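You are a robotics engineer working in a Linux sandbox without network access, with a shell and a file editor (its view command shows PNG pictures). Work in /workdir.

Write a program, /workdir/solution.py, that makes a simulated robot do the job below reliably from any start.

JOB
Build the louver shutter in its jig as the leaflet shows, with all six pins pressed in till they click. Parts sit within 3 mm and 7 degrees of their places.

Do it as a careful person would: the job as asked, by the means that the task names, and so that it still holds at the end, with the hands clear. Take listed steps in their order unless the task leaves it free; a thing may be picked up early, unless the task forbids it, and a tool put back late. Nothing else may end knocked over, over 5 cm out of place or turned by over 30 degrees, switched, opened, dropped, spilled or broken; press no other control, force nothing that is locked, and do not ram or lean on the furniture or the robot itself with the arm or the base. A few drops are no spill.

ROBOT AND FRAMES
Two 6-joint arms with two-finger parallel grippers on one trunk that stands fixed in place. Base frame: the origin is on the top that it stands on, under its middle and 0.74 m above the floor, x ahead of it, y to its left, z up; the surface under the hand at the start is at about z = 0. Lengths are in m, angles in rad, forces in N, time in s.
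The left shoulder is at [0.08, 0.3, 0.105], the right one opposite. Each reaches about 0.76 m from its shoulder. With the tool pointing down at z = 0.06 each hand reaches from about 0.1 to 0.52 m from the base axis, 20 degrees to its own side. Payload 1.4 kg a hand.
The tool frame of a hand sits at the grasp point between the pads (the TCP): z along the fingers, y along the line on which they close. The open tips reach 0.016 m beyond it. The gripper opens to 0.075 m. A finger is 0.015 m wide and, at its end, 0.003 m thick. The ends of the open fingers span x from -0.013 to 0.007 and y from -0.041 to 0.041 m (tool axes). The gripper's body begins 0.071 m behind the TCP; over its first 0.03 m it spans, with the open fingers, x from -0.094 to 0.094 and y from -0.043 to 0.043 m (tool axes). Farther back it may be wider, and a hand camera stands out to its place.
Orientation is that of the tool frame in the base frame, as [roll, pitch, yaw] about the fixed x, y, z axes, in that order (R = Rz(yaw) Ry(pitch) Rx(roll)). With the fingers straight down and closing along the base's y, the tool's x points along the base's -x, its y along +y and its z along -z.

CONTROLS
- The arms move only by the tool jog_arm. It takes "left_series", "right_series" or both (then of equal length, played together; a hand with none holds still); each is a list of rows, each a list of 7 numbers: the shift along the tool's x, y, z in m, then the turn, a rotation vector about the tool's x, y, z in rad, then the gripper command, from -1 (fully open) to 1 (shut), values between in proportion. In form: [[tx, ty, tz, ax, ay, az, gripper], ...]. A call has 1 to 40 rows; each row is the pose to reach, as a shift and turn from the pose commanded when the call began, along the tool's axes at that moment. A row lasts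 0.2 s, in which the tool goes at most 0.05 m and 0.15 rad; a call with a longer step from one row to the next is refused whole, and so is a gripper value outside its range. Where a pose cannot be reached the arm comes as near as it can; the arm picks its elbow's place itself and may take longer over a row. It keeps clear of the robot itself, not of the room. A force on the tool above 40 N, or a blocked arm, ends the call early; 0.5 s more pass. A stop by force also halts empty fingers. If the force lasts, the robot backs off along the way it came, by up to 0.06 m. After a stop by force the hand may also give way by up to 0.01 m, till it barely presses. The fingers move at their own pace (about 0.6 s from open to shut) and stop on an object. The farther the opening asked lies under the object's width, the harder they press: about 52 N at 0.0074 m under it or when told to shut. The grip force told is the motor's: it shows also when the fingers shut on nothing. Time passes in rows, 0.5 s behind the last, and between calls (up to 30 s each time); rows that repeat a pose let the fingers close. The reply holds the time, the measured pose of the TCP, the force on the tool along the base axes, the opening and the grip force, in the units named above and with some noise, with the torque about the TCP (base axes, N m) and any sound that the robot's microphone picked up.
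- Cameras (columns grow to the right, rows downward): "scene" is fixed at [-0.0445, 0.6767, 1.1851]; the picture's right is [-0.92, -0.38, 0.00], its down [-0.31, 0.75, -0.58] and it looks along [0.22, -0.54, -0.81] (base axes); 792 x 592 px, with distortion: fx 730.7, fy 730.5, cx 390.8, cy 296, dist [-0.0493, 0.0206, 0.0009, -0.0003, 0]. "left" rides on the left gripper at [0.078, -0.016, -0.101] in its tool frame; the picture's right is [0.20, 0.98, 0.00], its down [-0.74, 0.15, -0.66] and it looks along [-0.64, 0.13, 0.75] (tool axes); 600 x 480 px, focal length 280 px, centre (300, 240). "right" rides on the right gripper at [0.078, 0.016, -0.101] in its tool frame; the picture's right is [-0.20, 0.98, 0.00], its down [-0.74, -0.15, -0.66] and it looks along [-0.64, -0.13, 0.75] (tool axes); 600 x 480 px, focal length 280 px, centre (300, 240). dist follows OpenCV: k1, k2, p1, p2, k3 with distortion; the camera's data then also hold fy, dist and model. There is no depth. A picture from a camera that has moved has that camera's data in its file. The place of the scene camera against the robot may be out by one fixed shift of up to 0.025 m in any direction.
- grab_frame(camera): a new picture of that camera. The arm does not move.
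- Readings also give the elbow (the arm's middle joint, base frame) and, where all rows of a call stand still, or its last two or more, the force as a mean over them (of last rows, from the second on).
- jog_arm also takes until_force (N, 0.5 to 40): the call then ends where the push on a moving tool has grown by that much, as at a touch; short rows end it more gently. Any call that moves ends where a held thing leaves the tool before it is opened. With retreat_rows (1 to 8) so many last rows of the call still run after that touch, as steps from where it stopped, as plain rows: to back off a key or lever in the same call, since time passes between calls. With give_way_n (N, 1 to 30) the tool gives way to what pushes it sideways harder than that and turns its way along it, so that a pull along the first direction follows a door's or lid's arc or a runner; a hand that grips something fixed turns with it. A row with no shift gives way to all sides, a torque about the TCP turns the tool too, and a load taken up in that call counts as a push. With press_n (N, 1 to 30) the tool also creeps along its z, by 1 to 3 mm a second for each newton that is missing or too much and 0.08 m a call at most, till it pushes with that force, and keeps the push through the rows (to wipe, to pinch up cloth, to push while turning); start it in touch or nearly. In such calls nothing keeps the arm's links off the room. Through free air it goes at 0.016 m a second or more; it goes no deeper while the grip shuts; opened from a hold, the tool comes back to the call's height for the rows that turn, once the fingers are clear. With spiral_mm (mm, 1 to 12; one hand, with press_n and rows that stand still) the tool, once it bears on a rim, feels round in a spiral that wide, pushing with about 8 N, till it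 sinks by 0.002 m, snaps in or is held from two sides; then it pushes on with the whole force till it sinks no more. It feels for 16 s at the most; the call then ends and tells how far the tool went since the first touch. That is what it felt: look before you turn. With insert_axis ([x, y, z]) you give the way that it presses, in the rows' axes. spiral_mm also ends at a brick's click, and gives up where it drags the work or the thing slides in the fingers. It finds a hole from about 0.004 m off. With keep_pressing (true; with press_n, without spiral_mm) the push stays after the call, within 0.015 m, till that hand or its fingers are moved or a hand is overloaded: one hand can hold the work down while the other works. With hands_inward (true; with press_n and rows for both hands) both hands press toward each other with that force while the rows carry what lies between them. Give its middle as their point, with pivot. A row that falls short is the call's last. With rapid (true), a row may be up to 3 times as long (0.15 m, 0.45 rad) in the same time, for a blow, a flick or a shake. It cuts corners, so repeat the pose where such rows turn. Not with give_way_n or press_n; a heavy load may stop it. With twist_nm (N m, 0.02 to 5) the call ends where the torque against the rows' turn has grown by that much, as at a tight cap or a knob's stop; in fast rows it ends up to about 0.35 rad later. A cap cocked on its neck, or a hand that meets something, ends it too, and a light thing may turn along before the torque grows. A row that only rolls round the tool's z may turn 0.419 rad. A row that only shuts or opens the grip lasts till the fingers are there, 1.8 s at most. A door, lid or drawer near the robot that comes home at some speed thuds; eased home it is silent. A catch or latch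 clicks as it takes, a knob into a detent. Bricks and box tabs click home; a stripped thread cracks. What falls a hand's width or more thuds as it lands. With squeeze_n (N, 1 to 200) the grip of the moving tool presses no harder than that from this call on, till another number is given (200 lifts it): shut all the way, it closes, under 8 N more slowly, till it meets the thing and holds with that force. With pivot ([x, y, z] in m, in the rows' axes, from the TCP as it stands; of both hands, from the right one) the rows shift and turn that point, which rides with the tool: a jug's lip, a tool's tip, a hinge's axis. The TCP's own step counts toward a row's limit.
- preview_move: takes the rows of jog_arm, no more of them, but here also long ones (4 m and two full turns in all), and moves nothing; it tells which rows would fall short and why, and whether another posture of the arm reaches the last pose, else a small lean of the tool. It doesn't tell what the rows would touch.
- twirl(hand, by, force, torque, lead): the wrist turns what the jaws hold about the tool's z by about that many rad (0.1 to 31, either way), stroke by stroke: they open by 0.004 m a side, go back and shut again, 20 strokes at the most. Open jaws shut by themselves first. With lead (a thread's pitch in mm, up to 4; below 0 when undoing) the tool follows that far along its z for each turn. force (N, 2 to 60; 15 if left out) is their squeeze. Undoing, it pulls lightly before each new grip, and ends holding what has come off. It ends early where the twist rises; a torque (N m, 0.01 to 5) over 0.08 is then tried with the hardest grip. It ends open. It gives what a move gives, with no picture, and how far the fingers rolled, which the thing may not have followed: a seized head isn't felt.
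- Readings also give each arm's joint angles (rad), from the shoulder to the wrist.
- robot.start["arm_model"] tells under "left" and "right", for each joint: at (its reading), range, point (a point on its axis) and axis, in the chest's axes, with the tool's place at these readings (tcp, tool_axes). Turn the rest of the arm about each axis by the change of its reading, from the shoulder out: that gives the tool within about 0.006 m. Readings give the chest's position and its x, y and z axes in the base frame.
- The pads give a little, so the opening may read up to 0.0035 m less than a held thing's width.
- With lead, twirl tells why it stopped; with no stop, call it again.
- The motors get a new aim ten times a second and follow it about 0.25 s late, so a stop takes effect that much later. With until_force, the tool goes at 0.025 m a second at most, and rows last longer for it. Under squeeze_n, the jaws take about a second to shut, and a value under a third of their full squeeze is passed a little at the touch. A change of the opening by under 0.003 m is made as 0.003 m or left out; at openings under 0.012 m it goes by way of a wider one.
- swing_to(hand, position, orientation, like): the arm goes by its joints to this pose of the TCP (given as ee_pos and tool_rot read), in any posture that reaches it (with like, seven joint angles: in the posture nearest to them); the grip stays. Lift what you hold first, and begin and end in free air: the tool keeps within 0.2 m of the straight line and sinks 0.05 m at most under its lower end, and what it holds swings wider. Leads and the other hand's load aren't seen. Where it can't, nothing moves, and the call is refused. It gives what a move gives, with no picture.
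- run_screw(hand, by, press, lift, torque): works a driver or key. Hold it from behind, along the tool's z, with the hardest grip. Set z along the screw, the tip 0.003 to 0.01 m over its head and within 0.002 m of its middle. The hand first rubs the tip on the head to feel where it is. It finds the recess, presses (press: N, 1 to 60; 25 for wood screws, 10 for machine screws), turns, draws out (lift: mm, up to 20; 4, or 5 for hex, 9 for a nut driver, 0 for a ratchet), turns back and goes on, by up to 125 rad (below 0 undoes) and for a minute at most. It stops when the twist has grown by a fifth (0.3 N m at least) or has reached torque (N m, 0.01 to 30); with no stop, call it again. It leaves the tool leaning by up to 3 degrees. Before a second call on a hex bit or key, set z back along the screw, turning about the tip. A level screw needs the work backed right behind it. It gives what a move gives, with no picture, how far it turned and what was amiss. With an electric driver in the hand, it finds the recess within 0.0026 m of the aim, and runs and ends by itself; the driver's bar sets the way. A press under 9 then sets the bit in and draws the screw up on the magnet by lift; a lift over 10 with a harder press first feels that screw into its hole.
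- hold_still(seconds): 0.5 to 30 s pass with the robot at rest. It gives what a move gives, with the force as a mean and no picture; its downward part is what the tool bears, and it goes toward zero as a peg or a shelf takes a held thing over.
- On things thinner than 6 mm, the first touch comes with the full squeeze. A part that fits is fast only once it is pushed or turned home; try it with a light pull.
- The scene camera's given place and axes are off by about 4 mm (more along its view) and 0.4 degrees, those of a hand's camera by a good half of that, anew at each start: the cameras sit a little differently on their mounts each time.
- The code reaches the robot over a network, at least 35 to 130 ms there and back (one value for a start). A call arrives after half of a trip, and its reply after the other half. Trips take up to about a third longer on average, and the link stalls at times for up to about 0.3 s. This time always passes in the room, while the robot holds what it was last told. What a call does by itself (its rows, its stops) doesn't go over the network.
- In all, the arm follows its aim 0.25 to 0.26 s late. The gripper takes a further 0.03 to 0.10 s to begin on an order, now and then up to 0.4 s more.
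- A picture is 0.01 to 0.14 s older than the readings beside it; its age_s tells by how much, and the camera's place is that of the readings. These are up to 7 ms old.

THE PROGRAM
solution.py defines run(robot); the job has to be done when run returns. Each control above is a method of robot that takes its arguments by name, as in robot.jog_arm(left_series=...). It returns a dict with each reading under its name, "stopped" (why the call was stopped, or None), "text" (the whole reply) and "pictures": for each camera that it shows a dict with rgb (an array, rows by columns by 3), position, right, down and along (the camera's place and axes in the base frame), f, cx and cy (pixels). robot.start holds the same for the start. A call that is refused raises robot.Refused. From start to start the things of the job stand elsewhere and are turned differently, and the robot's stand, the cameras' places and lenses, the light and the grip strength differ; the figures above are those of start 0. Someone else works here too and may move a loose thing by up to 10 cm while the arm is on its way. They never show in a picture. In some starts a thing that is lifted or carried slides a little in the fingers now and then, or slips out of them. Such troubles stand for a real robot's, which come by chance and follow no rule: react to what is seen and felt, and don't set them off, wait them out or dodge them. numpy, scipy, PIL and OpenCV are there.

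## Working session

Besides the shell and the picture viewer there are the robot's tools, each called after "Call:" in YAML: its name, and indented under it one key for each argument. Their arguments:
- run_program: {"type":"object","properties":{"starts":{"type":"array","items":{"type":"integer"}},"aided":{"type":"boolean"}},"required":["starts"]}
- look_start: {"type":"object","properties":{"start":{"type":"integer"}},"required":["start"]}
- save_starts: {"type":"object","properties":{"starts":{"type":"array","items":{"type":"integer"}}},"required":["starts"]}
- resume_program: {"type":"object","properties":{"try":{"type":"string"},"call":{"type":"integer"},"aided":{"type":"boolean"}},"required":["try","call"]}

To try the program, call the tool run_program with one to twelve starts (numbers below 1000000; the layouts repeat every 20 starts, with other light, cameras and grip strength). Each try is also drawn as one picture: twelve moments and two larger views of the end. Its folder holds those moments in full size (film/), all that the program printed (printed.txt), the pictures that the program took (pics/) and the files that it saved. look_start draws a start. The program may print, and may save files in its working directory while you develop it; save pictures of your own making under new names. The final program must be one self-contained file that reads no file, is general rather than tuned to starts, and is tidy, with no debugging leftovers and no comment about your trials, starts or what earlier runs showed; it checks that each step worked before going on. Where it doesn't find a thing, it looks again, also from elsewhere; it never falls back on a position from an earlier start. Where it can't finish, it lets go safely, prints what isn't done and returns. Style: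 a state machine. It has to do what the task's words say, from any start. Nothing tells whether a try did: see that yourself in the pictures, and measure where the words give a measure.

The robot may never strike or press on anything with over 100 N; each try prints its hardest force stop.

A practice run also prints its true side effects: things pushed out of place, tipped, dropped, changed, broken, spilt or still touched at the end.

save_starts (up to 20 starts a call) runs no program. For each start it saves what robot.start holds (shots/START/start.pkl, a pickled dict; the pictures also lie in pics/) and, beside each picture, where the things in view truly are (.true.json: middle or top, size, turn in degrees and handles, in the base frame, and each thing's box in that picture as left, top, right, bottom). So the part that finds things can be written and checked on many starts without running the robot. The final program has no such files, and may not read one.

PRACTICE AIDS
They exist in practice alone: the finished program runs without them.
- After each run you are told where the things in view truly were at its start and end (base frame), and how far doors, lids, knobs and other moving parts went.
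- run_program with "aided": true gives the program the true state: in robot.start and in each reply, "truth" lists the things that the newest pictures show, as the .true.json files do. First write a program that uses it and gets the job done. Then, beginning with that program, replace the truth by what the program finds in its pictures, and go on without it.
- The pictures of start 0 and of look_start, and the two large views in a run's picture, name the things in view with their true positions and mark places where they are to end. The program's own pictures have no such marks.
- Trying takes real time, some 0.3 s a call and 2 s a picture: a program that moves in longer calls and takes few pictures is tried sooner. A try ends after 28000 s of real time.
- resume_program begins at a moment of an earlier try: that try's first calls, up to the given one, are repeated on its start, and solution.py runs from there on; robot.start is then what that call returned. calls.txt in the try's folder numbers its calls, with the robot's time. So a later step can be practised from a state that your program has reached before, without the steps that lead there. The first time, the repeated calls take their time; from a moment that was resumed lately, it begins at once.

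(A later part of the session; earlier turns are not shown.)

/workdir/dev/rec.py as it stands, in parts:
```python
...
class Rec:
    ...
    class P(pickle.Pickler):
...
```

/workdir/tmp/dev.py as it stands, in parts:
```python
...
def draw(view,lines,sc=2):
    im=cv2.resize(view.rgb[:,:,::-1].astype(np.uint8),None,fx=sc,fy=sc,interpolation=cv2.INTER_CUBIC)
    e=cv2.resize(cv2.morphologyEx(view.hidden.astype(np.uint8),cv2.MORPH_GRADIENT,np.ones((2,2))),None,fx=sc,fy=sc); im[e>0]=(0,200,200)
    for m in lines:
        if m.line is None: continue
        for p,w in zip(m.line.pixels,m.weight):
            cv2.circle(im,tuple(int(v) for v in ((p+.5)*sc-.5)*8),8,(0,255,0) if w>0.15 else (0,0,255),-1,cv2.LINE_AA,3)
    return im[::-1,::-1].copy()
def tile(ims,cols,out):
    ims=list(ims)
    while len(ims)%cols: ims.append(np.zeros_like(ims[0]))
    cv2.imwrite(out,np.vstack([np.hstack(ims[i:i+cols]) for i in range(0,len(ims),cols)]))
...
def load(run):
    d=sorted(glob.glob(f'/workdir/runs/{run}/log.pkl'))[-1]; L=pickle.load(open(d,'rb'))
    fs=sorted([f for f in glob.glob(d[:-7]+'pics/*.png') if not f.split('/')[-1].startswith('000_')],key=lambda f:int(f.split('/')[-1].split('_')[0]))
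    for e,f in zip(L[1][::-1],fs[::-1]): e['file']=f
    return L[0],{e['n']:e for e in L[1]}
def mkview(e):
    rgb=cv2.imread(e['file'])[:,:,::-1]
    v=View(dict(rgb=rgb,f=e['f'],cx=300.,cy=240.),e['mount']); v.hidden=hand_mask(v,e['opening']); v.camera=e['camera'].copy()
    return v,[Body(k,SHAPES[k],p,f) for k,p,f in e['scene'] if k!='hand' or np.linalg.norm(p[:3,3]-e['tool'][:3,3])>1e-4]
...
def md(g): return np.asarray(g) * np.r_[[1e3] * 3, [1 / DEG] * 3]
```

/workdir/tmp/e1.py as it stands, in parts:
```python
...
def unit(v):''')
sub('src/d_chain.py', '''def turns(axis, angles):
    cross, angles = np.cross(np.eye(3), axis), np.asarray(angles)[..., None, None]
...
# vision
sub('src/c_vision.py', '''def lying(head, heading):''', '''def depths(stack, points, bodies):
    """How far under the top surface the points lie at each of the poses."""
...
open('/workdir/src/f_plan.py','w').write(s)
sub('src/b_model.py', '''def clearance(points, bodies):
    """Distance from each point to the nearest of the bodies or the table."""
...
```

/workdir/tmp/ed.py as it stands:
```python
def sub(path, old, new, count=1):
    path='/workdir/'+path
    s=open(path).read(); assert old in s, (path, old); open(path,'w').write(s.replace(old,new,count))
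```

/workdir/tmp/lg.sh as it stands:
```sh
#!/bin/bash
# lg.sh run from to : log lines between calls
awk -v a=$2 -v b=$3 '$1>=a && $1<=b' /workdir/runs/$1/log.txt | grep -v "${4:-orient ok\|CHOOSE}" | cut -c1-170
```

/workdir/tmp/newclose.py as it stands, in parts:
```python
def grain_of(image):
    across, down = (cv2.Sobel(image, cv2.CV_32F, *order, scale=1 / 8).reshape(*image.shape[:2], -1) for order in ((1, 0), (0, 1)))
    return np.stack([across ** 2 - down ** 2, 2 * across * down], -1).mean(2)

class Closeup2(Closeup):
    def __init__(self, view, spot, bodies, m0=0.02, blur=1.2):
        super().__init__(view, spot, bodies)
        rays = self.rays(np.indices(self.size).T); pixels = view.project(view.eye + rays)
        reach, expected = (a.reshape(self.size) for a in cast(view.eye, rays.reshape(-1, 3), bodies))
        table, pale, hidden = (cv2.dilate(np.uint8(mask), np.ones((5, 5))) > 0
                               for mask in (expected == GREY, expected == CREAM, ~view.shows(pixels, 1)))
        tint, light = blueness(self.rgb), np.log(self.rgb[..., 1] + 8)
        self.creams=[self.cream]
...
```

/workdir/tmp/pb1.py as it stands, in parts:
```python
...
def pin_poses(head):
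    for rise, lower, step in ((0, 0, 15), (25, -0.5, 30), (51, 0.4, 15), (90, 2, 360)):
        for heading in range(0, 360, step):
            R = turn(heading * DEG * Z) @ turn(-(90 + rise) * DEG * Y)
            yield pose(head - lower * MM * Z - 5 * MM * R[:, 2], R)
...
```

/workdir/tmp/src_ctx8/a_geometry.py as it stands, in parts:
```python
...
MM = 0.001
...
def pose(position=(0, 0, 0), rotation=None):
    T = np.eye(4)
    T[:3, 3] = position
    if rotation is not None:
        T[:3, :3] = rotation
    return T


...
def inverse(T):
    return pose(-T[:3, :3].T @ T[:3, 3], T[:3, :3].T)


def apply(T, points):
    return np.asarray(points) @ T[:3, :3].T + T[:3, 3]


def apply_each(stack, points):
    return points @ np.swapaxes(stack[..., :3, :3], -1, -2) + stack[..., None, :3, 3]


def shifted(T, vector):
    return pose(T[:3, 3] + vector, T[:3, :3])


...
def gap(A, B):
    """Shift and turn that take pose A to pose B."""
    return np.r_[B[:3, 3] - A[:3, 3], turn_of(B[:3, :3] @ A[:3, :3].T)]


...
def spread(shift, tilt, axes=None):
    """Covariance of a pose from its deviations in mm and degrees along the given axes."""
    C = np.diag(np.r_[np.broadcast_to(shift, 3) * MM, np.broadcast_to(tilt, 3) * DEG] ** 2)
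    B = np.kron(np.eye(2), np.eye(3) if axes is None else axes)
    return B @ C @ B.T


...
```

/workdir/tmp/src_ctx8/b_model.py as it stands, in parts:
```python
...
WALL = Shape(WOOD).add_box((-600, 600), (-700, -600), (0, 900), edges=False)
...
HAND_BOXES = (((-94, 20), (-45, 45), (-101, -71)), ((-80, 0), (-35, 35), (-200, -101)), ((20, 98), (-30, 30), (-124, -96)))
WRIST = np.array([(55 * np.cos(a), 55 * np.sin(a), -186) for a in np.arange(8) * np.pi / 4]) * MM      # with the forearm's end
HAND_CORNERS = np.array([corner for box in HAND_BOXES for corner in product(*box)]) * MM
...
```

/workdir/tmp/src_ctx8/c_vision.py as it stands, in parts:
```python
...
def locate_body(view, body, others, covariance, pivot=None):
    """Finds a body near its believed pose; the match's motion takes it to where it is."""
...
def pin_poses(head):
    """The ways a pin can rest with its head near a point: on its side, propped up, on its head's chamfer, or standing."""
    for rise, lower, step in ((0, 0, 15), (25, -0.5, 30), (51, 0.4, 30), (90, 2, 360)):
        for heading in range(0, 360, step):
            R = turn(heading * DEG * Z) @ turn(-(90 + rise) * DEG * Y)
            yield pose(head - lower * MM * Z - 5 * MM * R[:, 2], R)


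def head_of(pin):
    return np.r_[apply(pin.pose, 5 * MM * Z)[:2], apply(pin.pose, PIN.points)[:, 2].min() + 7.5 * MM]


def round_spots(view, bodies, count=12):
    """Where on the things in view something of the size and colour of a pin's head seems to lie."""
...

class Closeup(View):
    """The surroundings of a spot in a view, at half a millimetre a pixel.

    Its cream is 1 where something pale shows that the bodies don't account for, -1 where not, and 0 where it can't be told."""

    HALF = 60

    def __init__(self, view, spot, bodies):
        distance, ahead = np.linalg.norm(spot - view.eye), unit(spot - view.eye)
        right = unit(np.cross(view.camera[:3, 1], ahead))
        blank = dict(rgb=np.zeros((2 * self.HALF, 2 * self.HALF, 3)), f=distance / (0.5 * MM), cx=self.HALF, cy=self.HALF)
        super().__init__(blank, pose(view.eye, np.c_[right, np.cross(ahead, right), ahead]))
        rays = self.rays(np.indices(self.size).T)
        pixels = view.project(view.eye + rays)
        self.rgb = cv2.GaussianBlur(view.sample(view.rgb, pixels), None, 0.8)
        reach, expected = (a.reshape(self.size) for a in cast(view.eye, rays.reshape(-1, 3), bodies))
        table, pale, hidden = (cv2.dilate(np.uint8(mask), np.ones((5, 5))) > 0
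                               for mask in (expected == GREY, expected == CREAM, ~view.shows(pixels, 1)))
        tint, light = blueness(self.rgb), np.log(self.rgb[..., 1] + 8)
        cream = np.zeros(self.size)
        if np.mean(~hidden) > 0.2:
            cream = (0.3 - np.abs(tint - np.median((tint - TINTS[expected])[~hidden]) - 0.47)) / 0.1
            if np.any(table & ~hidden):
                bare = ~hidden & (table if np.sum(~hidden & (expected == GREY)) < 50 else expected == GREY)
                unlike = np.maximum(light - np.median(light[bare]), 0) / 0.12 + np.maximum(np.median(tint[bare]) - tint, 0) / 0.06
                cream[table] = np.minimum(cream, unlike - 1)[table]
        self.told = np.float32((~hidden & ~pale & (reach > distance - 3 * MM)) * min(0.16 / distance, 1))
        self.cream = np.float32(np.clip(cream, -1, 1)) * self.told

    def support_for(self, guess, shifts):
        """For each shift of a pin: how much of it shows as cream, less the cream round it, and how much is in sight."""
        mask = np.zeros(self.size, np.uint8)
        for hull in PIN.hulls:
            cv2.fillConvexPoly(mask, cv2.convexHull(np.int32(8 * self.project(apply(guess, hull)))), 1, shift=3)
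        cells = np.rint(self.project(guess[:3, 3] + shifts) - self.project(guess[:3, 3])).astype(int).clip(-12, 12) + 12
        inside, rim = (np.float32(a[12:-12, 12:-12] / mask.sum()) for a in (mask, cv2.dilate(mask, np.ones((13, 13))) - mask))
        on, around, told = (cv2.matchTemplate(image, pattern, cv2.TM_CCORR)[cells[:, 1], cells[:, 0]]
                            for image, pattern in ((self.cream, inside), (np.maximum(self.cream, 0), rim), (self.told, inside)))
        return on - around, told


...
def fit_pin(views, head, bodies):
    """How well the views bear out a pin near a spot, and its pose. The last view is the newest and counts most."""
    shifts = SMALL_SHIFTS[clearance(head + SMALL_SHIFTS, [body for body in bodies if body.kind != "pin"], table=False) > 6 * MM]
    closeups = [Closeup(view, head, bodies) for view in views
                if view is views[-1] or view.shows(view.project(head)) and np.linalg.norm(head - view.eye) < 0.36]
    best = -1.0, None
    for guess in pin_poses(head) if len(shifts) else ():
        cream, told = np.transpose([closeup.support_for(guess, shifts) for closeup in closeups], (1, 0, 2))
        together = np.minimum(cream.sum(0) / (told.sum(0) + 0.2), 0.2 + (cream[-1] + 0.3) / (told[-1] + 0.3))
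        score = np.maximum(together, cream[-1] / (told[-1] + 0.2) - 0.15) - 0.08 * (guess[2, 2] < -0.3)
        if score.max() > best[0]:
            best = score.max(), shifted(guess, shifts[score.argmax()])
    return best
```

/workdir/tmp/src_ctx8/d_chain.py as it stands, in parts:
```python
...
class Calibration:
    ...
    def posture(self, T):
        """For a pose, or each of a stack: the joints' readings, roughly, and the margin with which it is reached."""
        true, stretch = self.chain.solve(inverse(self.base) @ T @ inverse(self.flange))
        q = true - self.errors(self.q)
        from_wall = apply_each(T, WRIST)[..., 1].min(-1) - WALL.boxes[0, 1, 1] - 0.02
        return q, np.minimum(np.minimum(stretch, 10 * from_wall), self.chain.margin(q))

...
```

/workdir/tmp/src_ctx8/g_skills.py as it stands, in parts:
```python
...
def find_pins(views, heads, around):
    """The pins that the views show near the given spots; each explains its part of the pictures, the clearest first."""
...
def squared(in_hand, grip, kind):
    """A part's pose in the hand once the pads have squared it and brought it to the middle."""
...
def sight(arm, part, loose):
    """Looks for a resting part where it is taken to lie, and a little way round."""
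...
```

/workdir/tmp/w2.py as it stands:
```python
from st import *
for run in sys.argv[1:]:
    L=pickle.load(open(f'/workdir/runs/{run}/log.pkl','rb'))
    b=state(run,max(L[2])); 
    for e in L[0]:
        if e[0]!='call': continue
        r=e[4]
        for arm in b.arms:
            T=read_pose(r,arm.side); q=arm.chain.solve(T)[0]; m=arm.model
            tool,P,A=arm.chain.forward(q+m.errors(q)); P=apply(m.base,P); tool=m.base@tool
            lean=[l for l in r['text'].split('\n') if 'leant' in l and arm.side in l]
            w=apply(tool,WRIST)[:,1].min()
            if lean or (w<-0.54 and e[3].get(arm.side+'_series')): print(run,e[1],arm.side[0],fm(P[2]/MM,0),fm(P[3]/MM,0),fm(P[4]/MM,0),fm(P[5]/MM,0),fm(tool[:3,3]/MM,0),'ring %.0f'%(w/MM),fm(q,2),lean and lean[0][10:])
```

```bash
cd /workdir/tmp; export OMP_NUM_THREADS=1; python3 - <<'E'
from ed import *
sub('src/c_vision.py','''class Closeup(View):
    """The surroundings of a spot in a view, at half a millimetre a pixel.

    Its cream is 1 where something pale shows that the bodies don't account for, -1 where not, and 0 where it can't be told."""
''','''def grain_of(image):
    """The direction of an image's edges as a doubled angle, the same for either sign; the length is their steepness squared."""
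    across, down = (cv2.Sobel(image, cv2.CV_32F, *order, scale=1 / 8).reshape(*image.shape[:2], -1) for order in ((1, 0), (0, 1)))
    return np.stack([across ** 2 - down ** 2, 2 * across * down], -1).mean(2)


class Closeup(View):
    """The surroundings of a spot in a view, at half a millimetre a pixel.

    Its cream is 1 where something pale shows that the bodies don't account for, -1 where not, and 0 where it can't be told.
    Its grain holds the edges that they don't account for."""
''')
sub('src/c_vision.py','''                unlike = np.maximum(light - np.median(light[bare]), 0) / 0.12 + np.maximum(np.median(tint[bare]) - tint, 0) / 0.06
                cream[table] = np.minimum(cream, unlike - 1)[table]
''','''                warmth = 0.22 * light - tint                # the table is as warm as a pin only in the shade
                cream[table] = np.minimum(cream, (warmth - np.median(warmth[bare])) / 0.045 - 1)[table]
''')
sub('src/c_vision.py','''        self.cream = np.float32(np.clip(cream, -1, 1)) * self.told

    def support_for(self, guess, shifts):
        """For each shift of a pin: how much of it shows as cream, less the cream round it, and how much is in sight."""''','''        self.cream = np.float32(np.clip(cream, -1, 1)) * self.told
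        known = cv2.morphologyEx(np.uint8(expected), cv2.MORPH_GRADIENT, np.ones((5, 5))) > 0
        known |= cv2.dilate(np.uint8(np.abs(cv2.Laplacian(np.float32(reach), cv2.CV_32F)) > 0.15 * MM), np.ones((3, 3))) > 0
        grain = grain_of(np.log(self.rgb + 8))
        size = np.linalg.norm(grain, axis=2)
        self.grain = cv2.GaussianBlur(grain * (self.told * ~known / (size + cv2.GaussianBlur(size, None, 3) + 0.008 ** 2))[..., None], None, 1.0)

    def support_for(self, guess, shifts):
        """For each shift of a pin: how well its inside, its surroundings and its contour agree, and how much of it is in sight."""''')
sub('src/c_vision.py','''        on, around, told = (cv2.matchTemplate(image, pattern, cv2.TM_CCORR)[cells[:, 1], cells[:, 0]]
                            for image, pattern in ((self.cream, inside), (np.maximum(self.cream, 0), rim), (self.told, inside)))
        return on - around, told
''','''        contour = grain_of(cv2.GaussianBlur(np.float32(mask), None, 0.9))[12:-12, 12:-12] / 40
        on, around, edges, told = (cv2.matchTemplate(image, pattern, cv2.TM_CCORR)[cells[:, 1], cells[:, 0]] for image, pattern in (
            (self.cream, inside), (np.maximum(self.cream, 0), rim), (self.grain, contour), (self.told, inside)))
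        return 0.65 * (on - around) + edges, told
''')
sub('src/c_vision.py','''        cream, told = np.transpose([closeup.support_for(guess, shifts) for closeup in closeups], (1, 0, 2))
        together = np.minimum(cream.sum(0) / (told.sum(0) + 0.2), 0.2 + (cream[-1] + 0.3) / (told[-1] + 0.3))
        score = np.maximum(together, cream[-1] / (told[-1] + 0.2) - 0.15) - 0.08 * (guess[2, 2] < -0.3)''','''        backing, told = np.transpose([closeup.support_for(guess, shifts) for closeup in closeups], (1, 0, 2))
        together = np.minimum(backing.sum(0) / (told.sum(0) + 0.2), 0.2 + (backing[-1] + 0.3) / (told[-1] + 0.3))
        score = np.maximum(together, backing[-1] / (told[-1] + 0.2) - 0.15) - 0.08 * (guess[2, 2] < -0.3)''')
sub('src/c_vision.py','(51, 0.4, 30)','(51, 0.4, 15)')
sub('src/b_model.py','''WRIST = np.array([(55 * np.cos(a), 55 * np.sin(a), -186) for a in np.arange(8) * np.pi / 4]) * MM      # with the forearm's end''',
'''WRIST = np.array([(90 * np.cos(a), 90 * np.sin(a), -186) for a in np.arange(12) * np.pi / 6]) * MM     # with its motors''')
sub('src/d_chain.py','WALL.boxes[0, 1, 1] - 0.02','WALL.boxes[0, 1, 1] - 0.005')
E
cat > w5.py <<'E'
from dev import *
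def desc(P): return '%s h%.0f r%.0f'%(np.round(apply(P,(0,0,5*MM))/MM).astype(int),np.degrees(np.arctan2(-P[1,2],-P[0,2])),np.degrees(np.arcsin(np.clip(-P[2,2],-1,1))))
for run,ns,h in (('023_start38',(561,566,571,576,581,586,592,597,602,607,612,617),(254,-291,7.5)),('023_start34',(409,411,455,458,464,469),(263,-434,7.5)),('023_start34',(407,409,633,683,688,690),(-69,-461,7.5))):
    V=load(run)[1]; head=np.array(h)*MM; views=[]
    for n in ns:
        v,S=mkview(V[n]); around=[b for b in S if b.kind not in('hand','pin')]
        heads=[head]+[s for s in round_spots(v,around) if np.linalg.norm(s-head)<0.03]
        t=time.time(); f=find_pins(views+[v],heads,around)
        print(run,n,len(heads),[(desc(p.pose),'%.2f'%p.doubt) for p in f],'%.1f'%(time.time()-t))
        if f: head=head_of(f[0]); views=(views+[v])[-4:]
E
python3 w5.py; python3 w2.py 022_start5 | grep leant | head -5
```

```text
023_start38 561 2 [('[ 254 -292    7] h46 r56', '0.07')] 0.7
023_start38 566 2 [('[ 254 -292    7] h47 r55', '0.10')] 1.5
023_start38 571 2 [('[ 254 -293    7] h42 r48', '0.11')] 2.3
023_start38 576 2 [('[ 254 -292    7] h46 r55', '0.12')] 3.1
023_start38 581 2 [('[ 254 -292    7] h41 r47', '0.05')] 4.1
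023_start38 586 2 [('[ 254 -292    7] h45 r56', '0.09')] 4.0
023_start38 592 2 [('[ 254 -292    7] h44 r52', '0.03')] 4.1
023_start38 597 2 [('[ 254 -292    7] h42 r51', '0.00')] 4.1
023_start38 602 2 [('[ 254 -293    7] h40 r49', '0.00')] 4.2
023_start38 607 2 [('[ 254 -293    7] h44 r57', '0.01')] 4.2
023_start38 612 2 [('[ 254 -292    7] h41 r48', '0.03')] 4.1
023_start38 617 2 [('[ 253 -292    7] h43 r48', '0.22')] 2.8
023_start34 409 1 [] 0.3
023_start34 411 3 [('[ 261 -434    7] h-3 r48', '0.00')] 1.1
023_start34 455 2 [('[ 261 -435    7] h-6 r49', '0.00')] 1.1
023_start34 458 2 [('[ 261 -435    7] h-5 r48', '0.22')] 2.5
023_start34 464 3 [('[ 261 -434    7] h-3 r53', '0.00')] 4.1
023_start34 469 2 [('[ 261 -434    7] h-2 r57', '0.00')] 3.8
023_start34 407 2 [('[ -72 -466    7] h60 r55', '0.64')] 0.7
023_start34 409 2 [('[ -69 -467    7] h105 r51', '0.82')] 1.4
023_start34 633 2 [('[ -71 -466    7] h75 r54', '0.50')] 2.1
023_start34 683 1 [('[ -70 -464    6] h64 r88', '0.64')] 0.9
023_start34 688 2 [('[ -70 -462    6] h118 r89', '0.61')] 3.5
023_start34 690 2 [('[ -70 -462    6] h67 r90', '0.63')] 3.5
022_start5 365 r [-167 -396 360] [30 -534 285] [56 -552 208] [29 -516 179] [41 -428 73] ring -579 [-0.62 0.23 1.88 1.17 1.18 0.79] forearm leant on something, up to 9 N
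022_start5 367 r [-167 -396 360] [30 -535 285] [56 -552 207] [29 -516 179] [41 -428 74] ring -579 [-0.62 0.23 1.88 1.17 1.18 0.79] forearm leant on something, up to 11 N
022_start5 368 r [-167 -396 360] [30 -535 285] [56 -552 207] [29 -516 179] [41 -428 74] ring -579 [-0.62 0.23 1.88 1.17 1.18 0.79] forearm leant on something, up to 11 N
022_start5 369 r [-171 -394 361] [30 -535 302] [55 -551 224] [28 -515 196] [38 -426 91] ring -578 [-0.62 0.22 1.83 1.25 1.18 0.79] forearm leant on something, up to 10 N
```

```bash
cd /workdir/tmp; for s in 27 26 33; do a=$(grep "FETCH.*strip 1" ../runs/023_start$s/log.txt | head -1 | cut -d' ' -f1); echo == $s; ./lg.sh 023_start$s $a $((a+45)) "CHOOSE\|miss\|ROUTE" | cut -c1-140 | head -36; done
```

```text
== 27
311    r check orient ok 210 0.90 [-0.2 0.0 -0.1 -0.0 0.0 0.0]
311       slat at [-0.1 -130.9 27.9] ok 56 1.00 56 / 56 1.00 56 [-0.0 0.8 0.5 1.2 0.0 -0.1]
311 JUDGE t=791 cpu=35 slat 10 
311   OFF slat 10 [0.0 0.9 -0.2 1.2 -0.1 -0.1] [1.3 -0.1]
311 FETCH t=791 cpu=35 strip 1 
311   plan right sides 0.48 [147.0 0.0 27.4] [0.00 0.30 -0.96]
313    r sight<pick_up<pick_up<fetch< orient ok 269 0.95 [0.1 -0.4 -0.0 0.0 0.0 -0.0]
313       strip at [147.1 0.4 27.6] ok 108 0.85 82 / 106 0.83 83 [0.1 0.4 0.2 -0.1 -0.1 0.1]
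316    r sight<pick_up<pick_up<fetch< orient ok 223 0.92 [0.0 -0.3 -0.3 -0.0 0.0 0.0]
316       strip at [147.3 0.4 27.7] ok 127 1.00 122 / 128 1.00 126 [0.1 -0.0 0.1 0.0 -0.0 -0.1]
320    r pick_up<pick_up<fetch orient ok 256 0.94 [-0.5 0.7 -0.0 -0.0 -0.0 0.1]
320       strip held ok 74 0.76 46 / 85 0.88 68 [-15.1 -0.4 6.1 0.2 0.9 0.2]
320 FIT t=811 cpu=36 strip 1 
322    r check<approach<strip<fit<fit orient ok 111 0.92 [-0.5 -0.3 -0.5 -0.1 0.1 0.1]
322       strip held ok 83 0.85 64 / 85 0.89 75 [0.2 -0.1 -0.0 0.0 -0.0 0.0]
326    r check<approach<strip<fit<fit orient ok 110 0.96 [-0.3 0.1 -0.1 -0.0 0.0 0.1]
326       strip held ok 80 0.82 55 / 84 0.87 68 [5.6 0.2 -0.4 -0.1 -0.2 -0.1]
329 CHECK t=835 cpu=37 strip 1 
330    r check orient ok 120 0.95 [-0.4 0.0 -0.2 -0.0 0.0 0.1]
330       strip at [-84.4 -0.4 44.2] ok 91 0.73 45 / 108 0.87 82 [-2.0 -1.5 -0.0 -1.0 -0.6 0.2]
330 JUDGE t=835 cpu=37 strip 1 
330   OFF strip 1 [-1.5 2.0 -0.0 -0.6 1.0 0.2] [2.6 3.6]
330 PRESS t=835 cpu=37 strip 1 
332    r press<press orient ok 157 0.95 [0.5 -0.2 -0.1 -0.0 0.0 -0.1]
336 CHECK t=850 cpu=37 strip 1 
337    r check orient ok 156 0.98 [-0.0 -0.3 -0.7 -0.1 0.1 -0.1]
337       strip at [-83.8 -1.9 42.1] ok 132 0.78 81 / 149 0.90 125 [-0.5 -2.7 -2.1 -0.6 -3.5 0.0]
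337 JUDGE t=850 cpu=37 strip 1 
337   OFF strip 1 [-2.7 0.4 -2.1 -3.5 0.6 0.0] [2.7 0.8]
337 FETCH t=850 cpu=38 strip 2 
337   plan right sides 0.72 [211.0 0.0 27.4] [0.00 0.39 -0.92]
339    r sight<pick_up<pick_up<fetch< orient ok 280 0.84 [-2.7 1.2 -2.1 -0.3 0.4 0.3]
339       strip at [211.5 0.1 28.0] ok 108 0.87 85 / 107 0.86 87 [0.5 0.1 0.6 -0.4 -0.4 0.1]
341    r sight<pick_up<pick_up<fetch< orient ok 245 0.81 [-1.4 1.1 -1.3 -0.1 0.2 0.2]
341       strip at [211.5 -0.1 27.8] ok 101 0.82 79 / 101 0.82 80 [0.0 -0.2 -0.1 0.0 0.0 -0.0]
345    r pick_up<pick_up<fetch orient ok 252 0.87 [-1.1 -0.7 -2.2 -0.3 0.3 0.2]
== 26
317    r check orient ok 202 0.91 [0.1 -0.4 -0.3 -0.1 0.1 -0.1]
317       slat at [0.1 -130.1 27.9] ok 58 0.98 57 / 58 0.98 57 [0.0 0.8 0.5 1.4 0.0 -0.0]
317 JUDGE t=828 cpu=35 slat 10 
317   OFF slat 10 [0.0 1.0 -0.2 1.4 -0.0 -0.0] [1.4 -0.1]
317 FETCH t=828 cpu=35 strip 1 
317   plan left sides 0.28 [147.0 0.0 27.4] [-0.00 -0.20 -0.98]
320    l sight<pick_up<pick_up<fetch< orient ok 171 0.90 [0.4 1.4 -0.4 0.1 0.0 0.1]
320       strip at [147.4 0.9 27.1] ok 130 0.96 121 / 136 1.00 135 [0.4 0.9 -0.3 -0.3 0.0 0.0]
325    l sight<pick_up<pick_up<fetch< orient ok 155 0.92 [-0.1 0.7 -0.1 0.0 0.1 0.0]
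325       strip at [147.7 1.4 27.2] ok 126 1.00 120 / 128 1.00 129 [0.3 0.6 0.2 0.1 -0.1 0.0]
329    l pick_up<pick_up<fetch orient ok 198 0.92 [-0.9 -0.2 -0.4 0.1 0.1 -0.1]
329       strip held ok 73 0.99 71 / 72 0.99 71 [-1.4 0.0 -1.5 -0.0 0.1 0.0]
329 HAND_OVER t=860 cpu=37 strip 1 
329   plan sides 0.68 [42.7 -76.3 169.0] [0.20 0.98 -0.02]
331    l hand_over<hand_over orient ok 342 0.90 [-0.8 -0.6 -0.1 0.0 -0.0 -0.2]
331       strip held ok 67 0.94 60 / 68 0.96 64 [-0.4 0.1 0.3 0.0 -0.4 0.1]
333    r hand_over<hand_over orient ok 230 0.85 [0.1 -0.2 0.1 0.0 -0.0 -0.0]
333       strip at [42.6 -78.3 168.3] ok 115 0.96 88 / 120 0.97 107 [0.1 -0.2 0.9 0.3 0.5 0.3]
336       strip at [44.6 -76.4 168.0] ok 105 0.85 83 / 108 0.88 96 [2.0 1.9 -0.3 -0.2 -0.3 -0.4]
342 FIT t=901 cpu=38 strip 1 
344    r check<approach<strip<fit<fit orient ok 124 0.91 [-0.1 0.0 -0.2 -0.0 0.0 0.0]
344       strip held ok 83 0.87 75 / 84 0.88 77 [1.5 0.1 -2.6 0.1 0.1 0.2]
349    r check<approach<strip<fit<fit orient ok 91 0.94 [-0.2 0.1 -0.0 -0.0 0.0 0.0]
349       strip held ok 89 0.94 86 / 90 0.95 89 [0.3 0.0 -0.3 0.0 0.0 -0.0]
352 CHECK t=931 cpu=40 strip 1 
353    r check orient ok 105 0.97 [-1.3 0.1 -0.5 -0.1 0.1 0.2]
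353       strip at [-83.5 2.5 45.2] ok 124 0.97 113 / 122 0.96 121 [-0.8 1.0 1.0 0.0 -0.1 -0.0]
353 JUDGE t=931 cpu=40 strip 1 
353   OFF strip 1 [1.0 0.8 1.0 -0.1 -0.0 -0.0] [1.1 1.1]
353 FETCH t=931 cpu=40 strip 2 
353   plan left sides 0.48 [211.0 0.0 27.4] [-0.00 -0.30 -0.96]
356    l sight<pick_up<pick_up<fetch< orient ok 279 0.85 [0.5 0.1 -1.1 -0.1 0.1 0.1]
356       strip at [210.9 0.4 26.7] ok 127 1.00 127 / 127 1.00 128 [-0.1 0.4 -0.7 -0.2 0.3 -0.0]
359    l sight<pick_up<pick_up<fetch< orient ok 224 0.81 [-0.2 -1.0 -0.8 -0.0 0.1 -0.0]
359       strip at [211.0 0.4 26.6] ok 126 0.98 124 / 126 0.98 123 [0.1 0.0 -0.1 -0.1 0.0 -0.0]
== 33
293    r check orient ok 206 0.91 [0.0 -0.4 -0.3 -0.1 0.1 -0.1]
293       slat at [-0.2 -129.9 27.9] ok 56 0.98 55 / 56 1.00 56 [-0.0 0.9 0.5 1.4 0.0 -0.1]
293 JUDGE t=764 cpu=35 slat 10 
293   OFF slat 10 [0.0 1.0 -0.2 1.4 -0.0 -0.1] [1.4 -0.1]
293 FETCH t=764 cpu=35 strip 1 
293   plan right sides 0.72 [147.0 0.0 27.4] [0.00 0.39 -0.92]
295    r sight<pick_up<pick_up<fetch< orient ok 260 0.93 [0.5 0.0 0.2 0.0 -0.1 -0.0]
295       strip at [146.5 0.9 27.6] ok 105 0.85 85 / 109 0.87 90 [-0.5 0.9 0.2 -0.1 -0.1 0.1]
297    r sight<pick_up<pick_up<fetch< orient ok 239 0.91 [-1.0 1.2 -0.3 -0.1 -0.0 0.2]
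297       strip at [146.6 0.6 28.1] ok 115 0.93 97 / 113 0.92 101 [0.1 -0.3 0.5 -0.0 -0.1 -0.0]
301    r pick_up<pick_up<fetch orient ok 249 0.95 [-1.2 1.0 -0.0 -0.0 0.0 0.2]
301       strip held ok 71 0.76 45 / 71 0.76 49 [0.6 0.0 -0.1 -0.0 -0.1 -0.1]
301 FIT t=781 cpu=36 strip 1 
303    r check<approach<strip<fit<fit orient ok 112 0.95 [-0.7 0.2 -0.2 -0.0 0.0 0.1]
303       strip held ok 76 0.82 49 / 77 0.83 61 [1.1 0.2 -1.3 -0.0 0.2 0.1]
305    r check<approach<strip<fit<fit orient ok 104 0.96 [-0.5 0.1 -0.1 -0.0 0.0 0.1]
305       strip held ok 83 0.89 70 / 83 0.90 70 [-0.1 0.0 -0.0 -0.0 -0.0 -0.0]
308 CHECK t=799 cpu=36 strip 1 
309    r check orient ok 113 0.93 [-0.3 -0.2 -0.4 -0.1 0.0 0.0]
309       strip at [-83.8 2.8 45.4] ok 114 0.95 101 / 117 0.97 104 [-0.8 1.0 1.2 -0.1 -0.2 -0.1]
309 JUDGE t=799 cpu=36 strip 1 
309   OFF strip 1 [1.0 0.8 1.2 -0.2 0.1 -0.1] [1.1 1.5]
309 FETCH t=799 cpu=37 strip 2 
309   plan left sides 1.00 [211.0 0.0 27.4] [-0.00 -0.48 -0.88]
312    l sight<pick_up<pick_up<fetch< orient ok 269 0.75 [-0.3 -0.1 -2.0 0.0 0.2 -0.0]
312       strip at [210.1 1.0 26.8] ok 95 0.80 71 / 98 0.82 75 [-0.9 1.0 -0.6 0.1 0.3 0.1]
317    l sight<pick_up<pick_up<fetch< orient ok 252 0.76 [-0.8 -0.6 -0.7 0.0 0.1 -0.1]
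317       strip at [210.5 0.7 26.2] ok 115 0.99 115 / 115 0.99 116 [0.5 -0.3 -0.6 -0.1 0.1 -0.2]
321    l pick_up<pick_up<fetch orient ok 254 0.89 [-0.8 0.2 -0.1 0.1 0.1 -0.0]
321       strip held ok 83 0.94 75 / 83 0.94 76 [-0.4 0.0 0.0 0.0 -0.1 0.1]
321 FIT t=833 cpu=38 strip 2 
323    l check<approach<strip<fit<fit orient FAILED 27 0.96 [0.0 0.0 0.0 0.0 0.0 0.0]
323    l check<approach<strip<fit<fit orient FAILED 27 0.96 [0.0 0.0 0.0 0.0 0.0 0.0]
324 RECOVER t=838 cpu=38 strip 2 the picture does not show both the frame and the strip in the hand
326 FIT t=840 cpu=38 strip 2 
328    l check<approach<strip<fit<fit orient FAILED 28 1.00 [0.0 0.0 0.0 0.0 0.0 0.0]
```

```bash
cd /workdir/tmp; export OMP_NUM_THREADS=1; rm -f a.png; python3 - <<'E'
from ed import *
sub('src/d_chain.py','''        from_wall = apply_each(T, WRIST)[..., 1].min(-1) - WALL.boxes[0, 1, 1] - 0.005
''','''        motor = apply_each(T, apply(inverse(self.chain.tool), self.chain.wrist[None]))[..., 0, 1] + 0.05 * np.sin(q[..., 0])
        from_wall = motor - WALL.boxes[0, 1, 1] - 0.055
''')
E
cat > w6.py <<'E'
from dev import *
ims=[]
for run,n0,n in (('023_start27',316,320),('023_start33',297,301)):
    V=load(run)[1]; v,S=mkview(V[n]); e=V[n]
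    st=min((b for b in S if b.kind=='strip'),key=lambda b:np.linalg.norm(b.pose[:3,3]-e['tool'][:3,3])); st.aloft=True
    ax=e['tool'][:3,:3]
    if '27' in run: st.pose=shifted(st.pose,ax@np.array([15.1,0.4,-6.1])*MM)
    m=locate_body(v,st,[b for b in S if b is not st],spread((2.6,.3,1.7),(.3,2,.3),ax),e['tool'][:3,3]); print(m.count,m.share,m.merit,md(gap(st.pose,m.motion@st.pose)))
    ims.append(draw(v,[m],1.7))
tile(ims,2,'a.png')
E
python3 w6.py
```

```text
72 0.75 46.40131559671398 [ 0.076 -0.12  -0.081  1.025 -0.016  0.305]
71 0.7553191489361702 45.66723228724747 [-0.025 -0.111  0.039  0.018  0.005  0.016]
```

View /workdir/tmp/a.png

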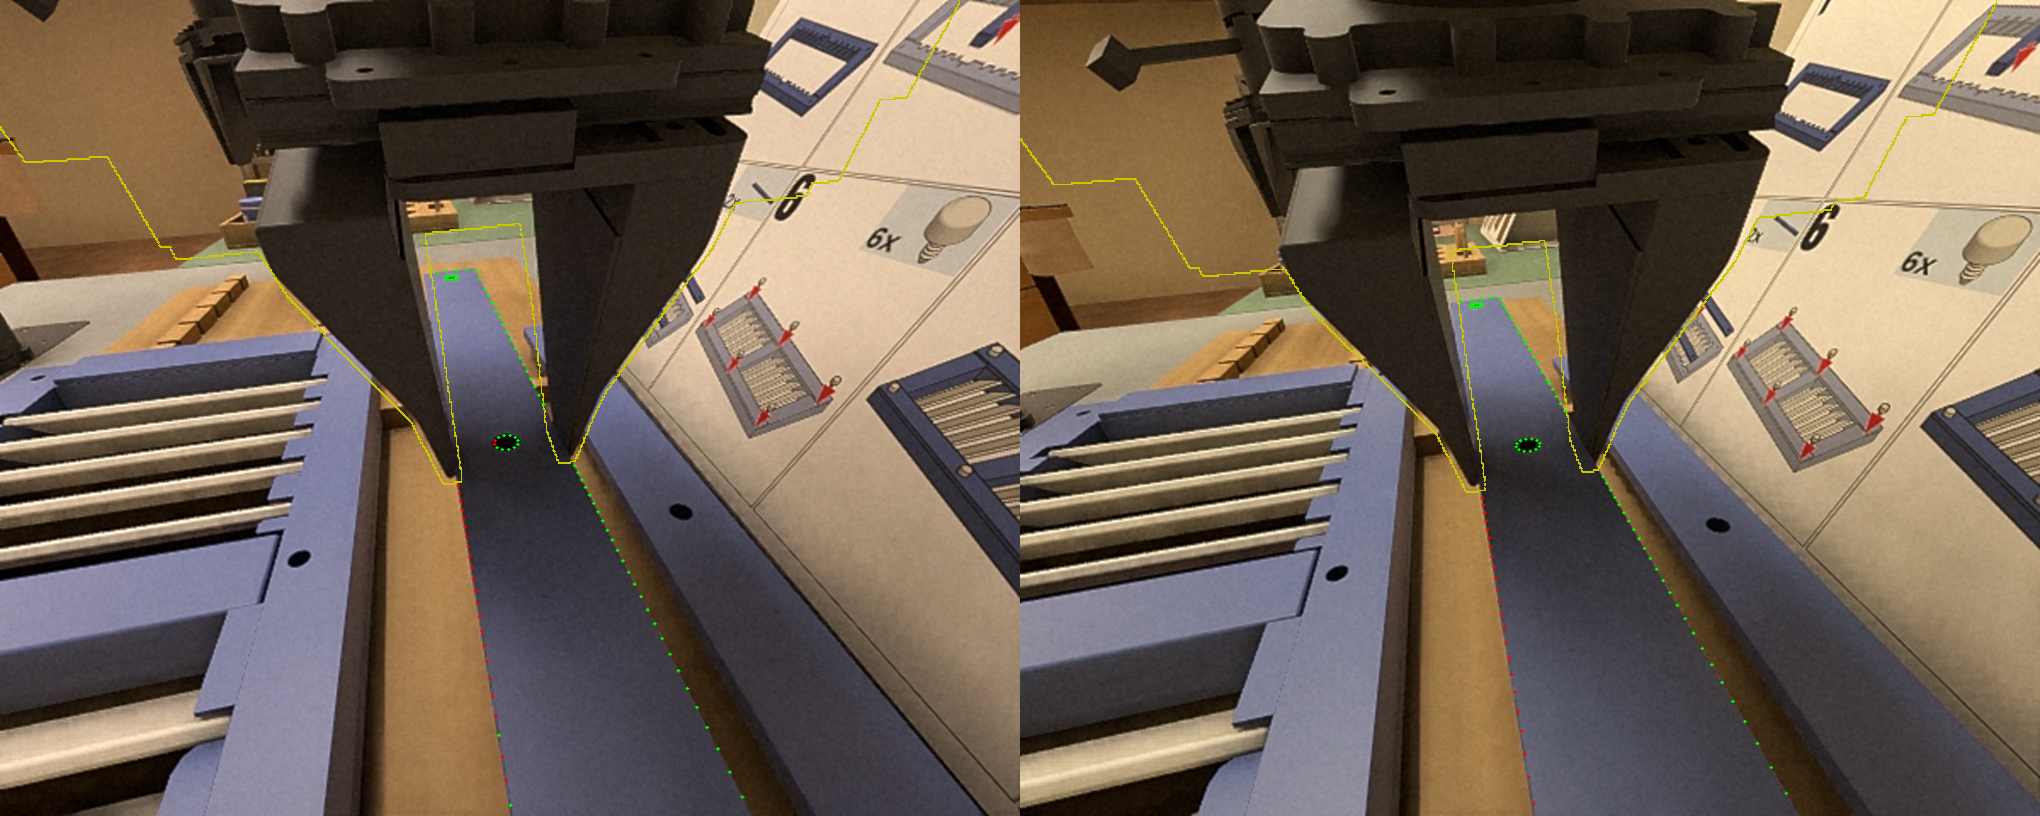

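```bash
cd /workdir/tmp; export OMP_NUM_THREADS=1; rm -f a.png; sed -i 's/ims.append(draw(v,\[m\],1.7))/ims.append(draw(v,[m],4)[230*4:480*4,240*4:450*4].copy())/' w6.py; python3 w6.py
```

```text
72 0.75 46.40131559671398 [ 0.076 -0.12  -0.081  1.025 -0.016  0.305]
71 0.7553191489361702 45.66723228724747 [-0.025 -0.111  0.039  0.018  0.005  0.016]
```

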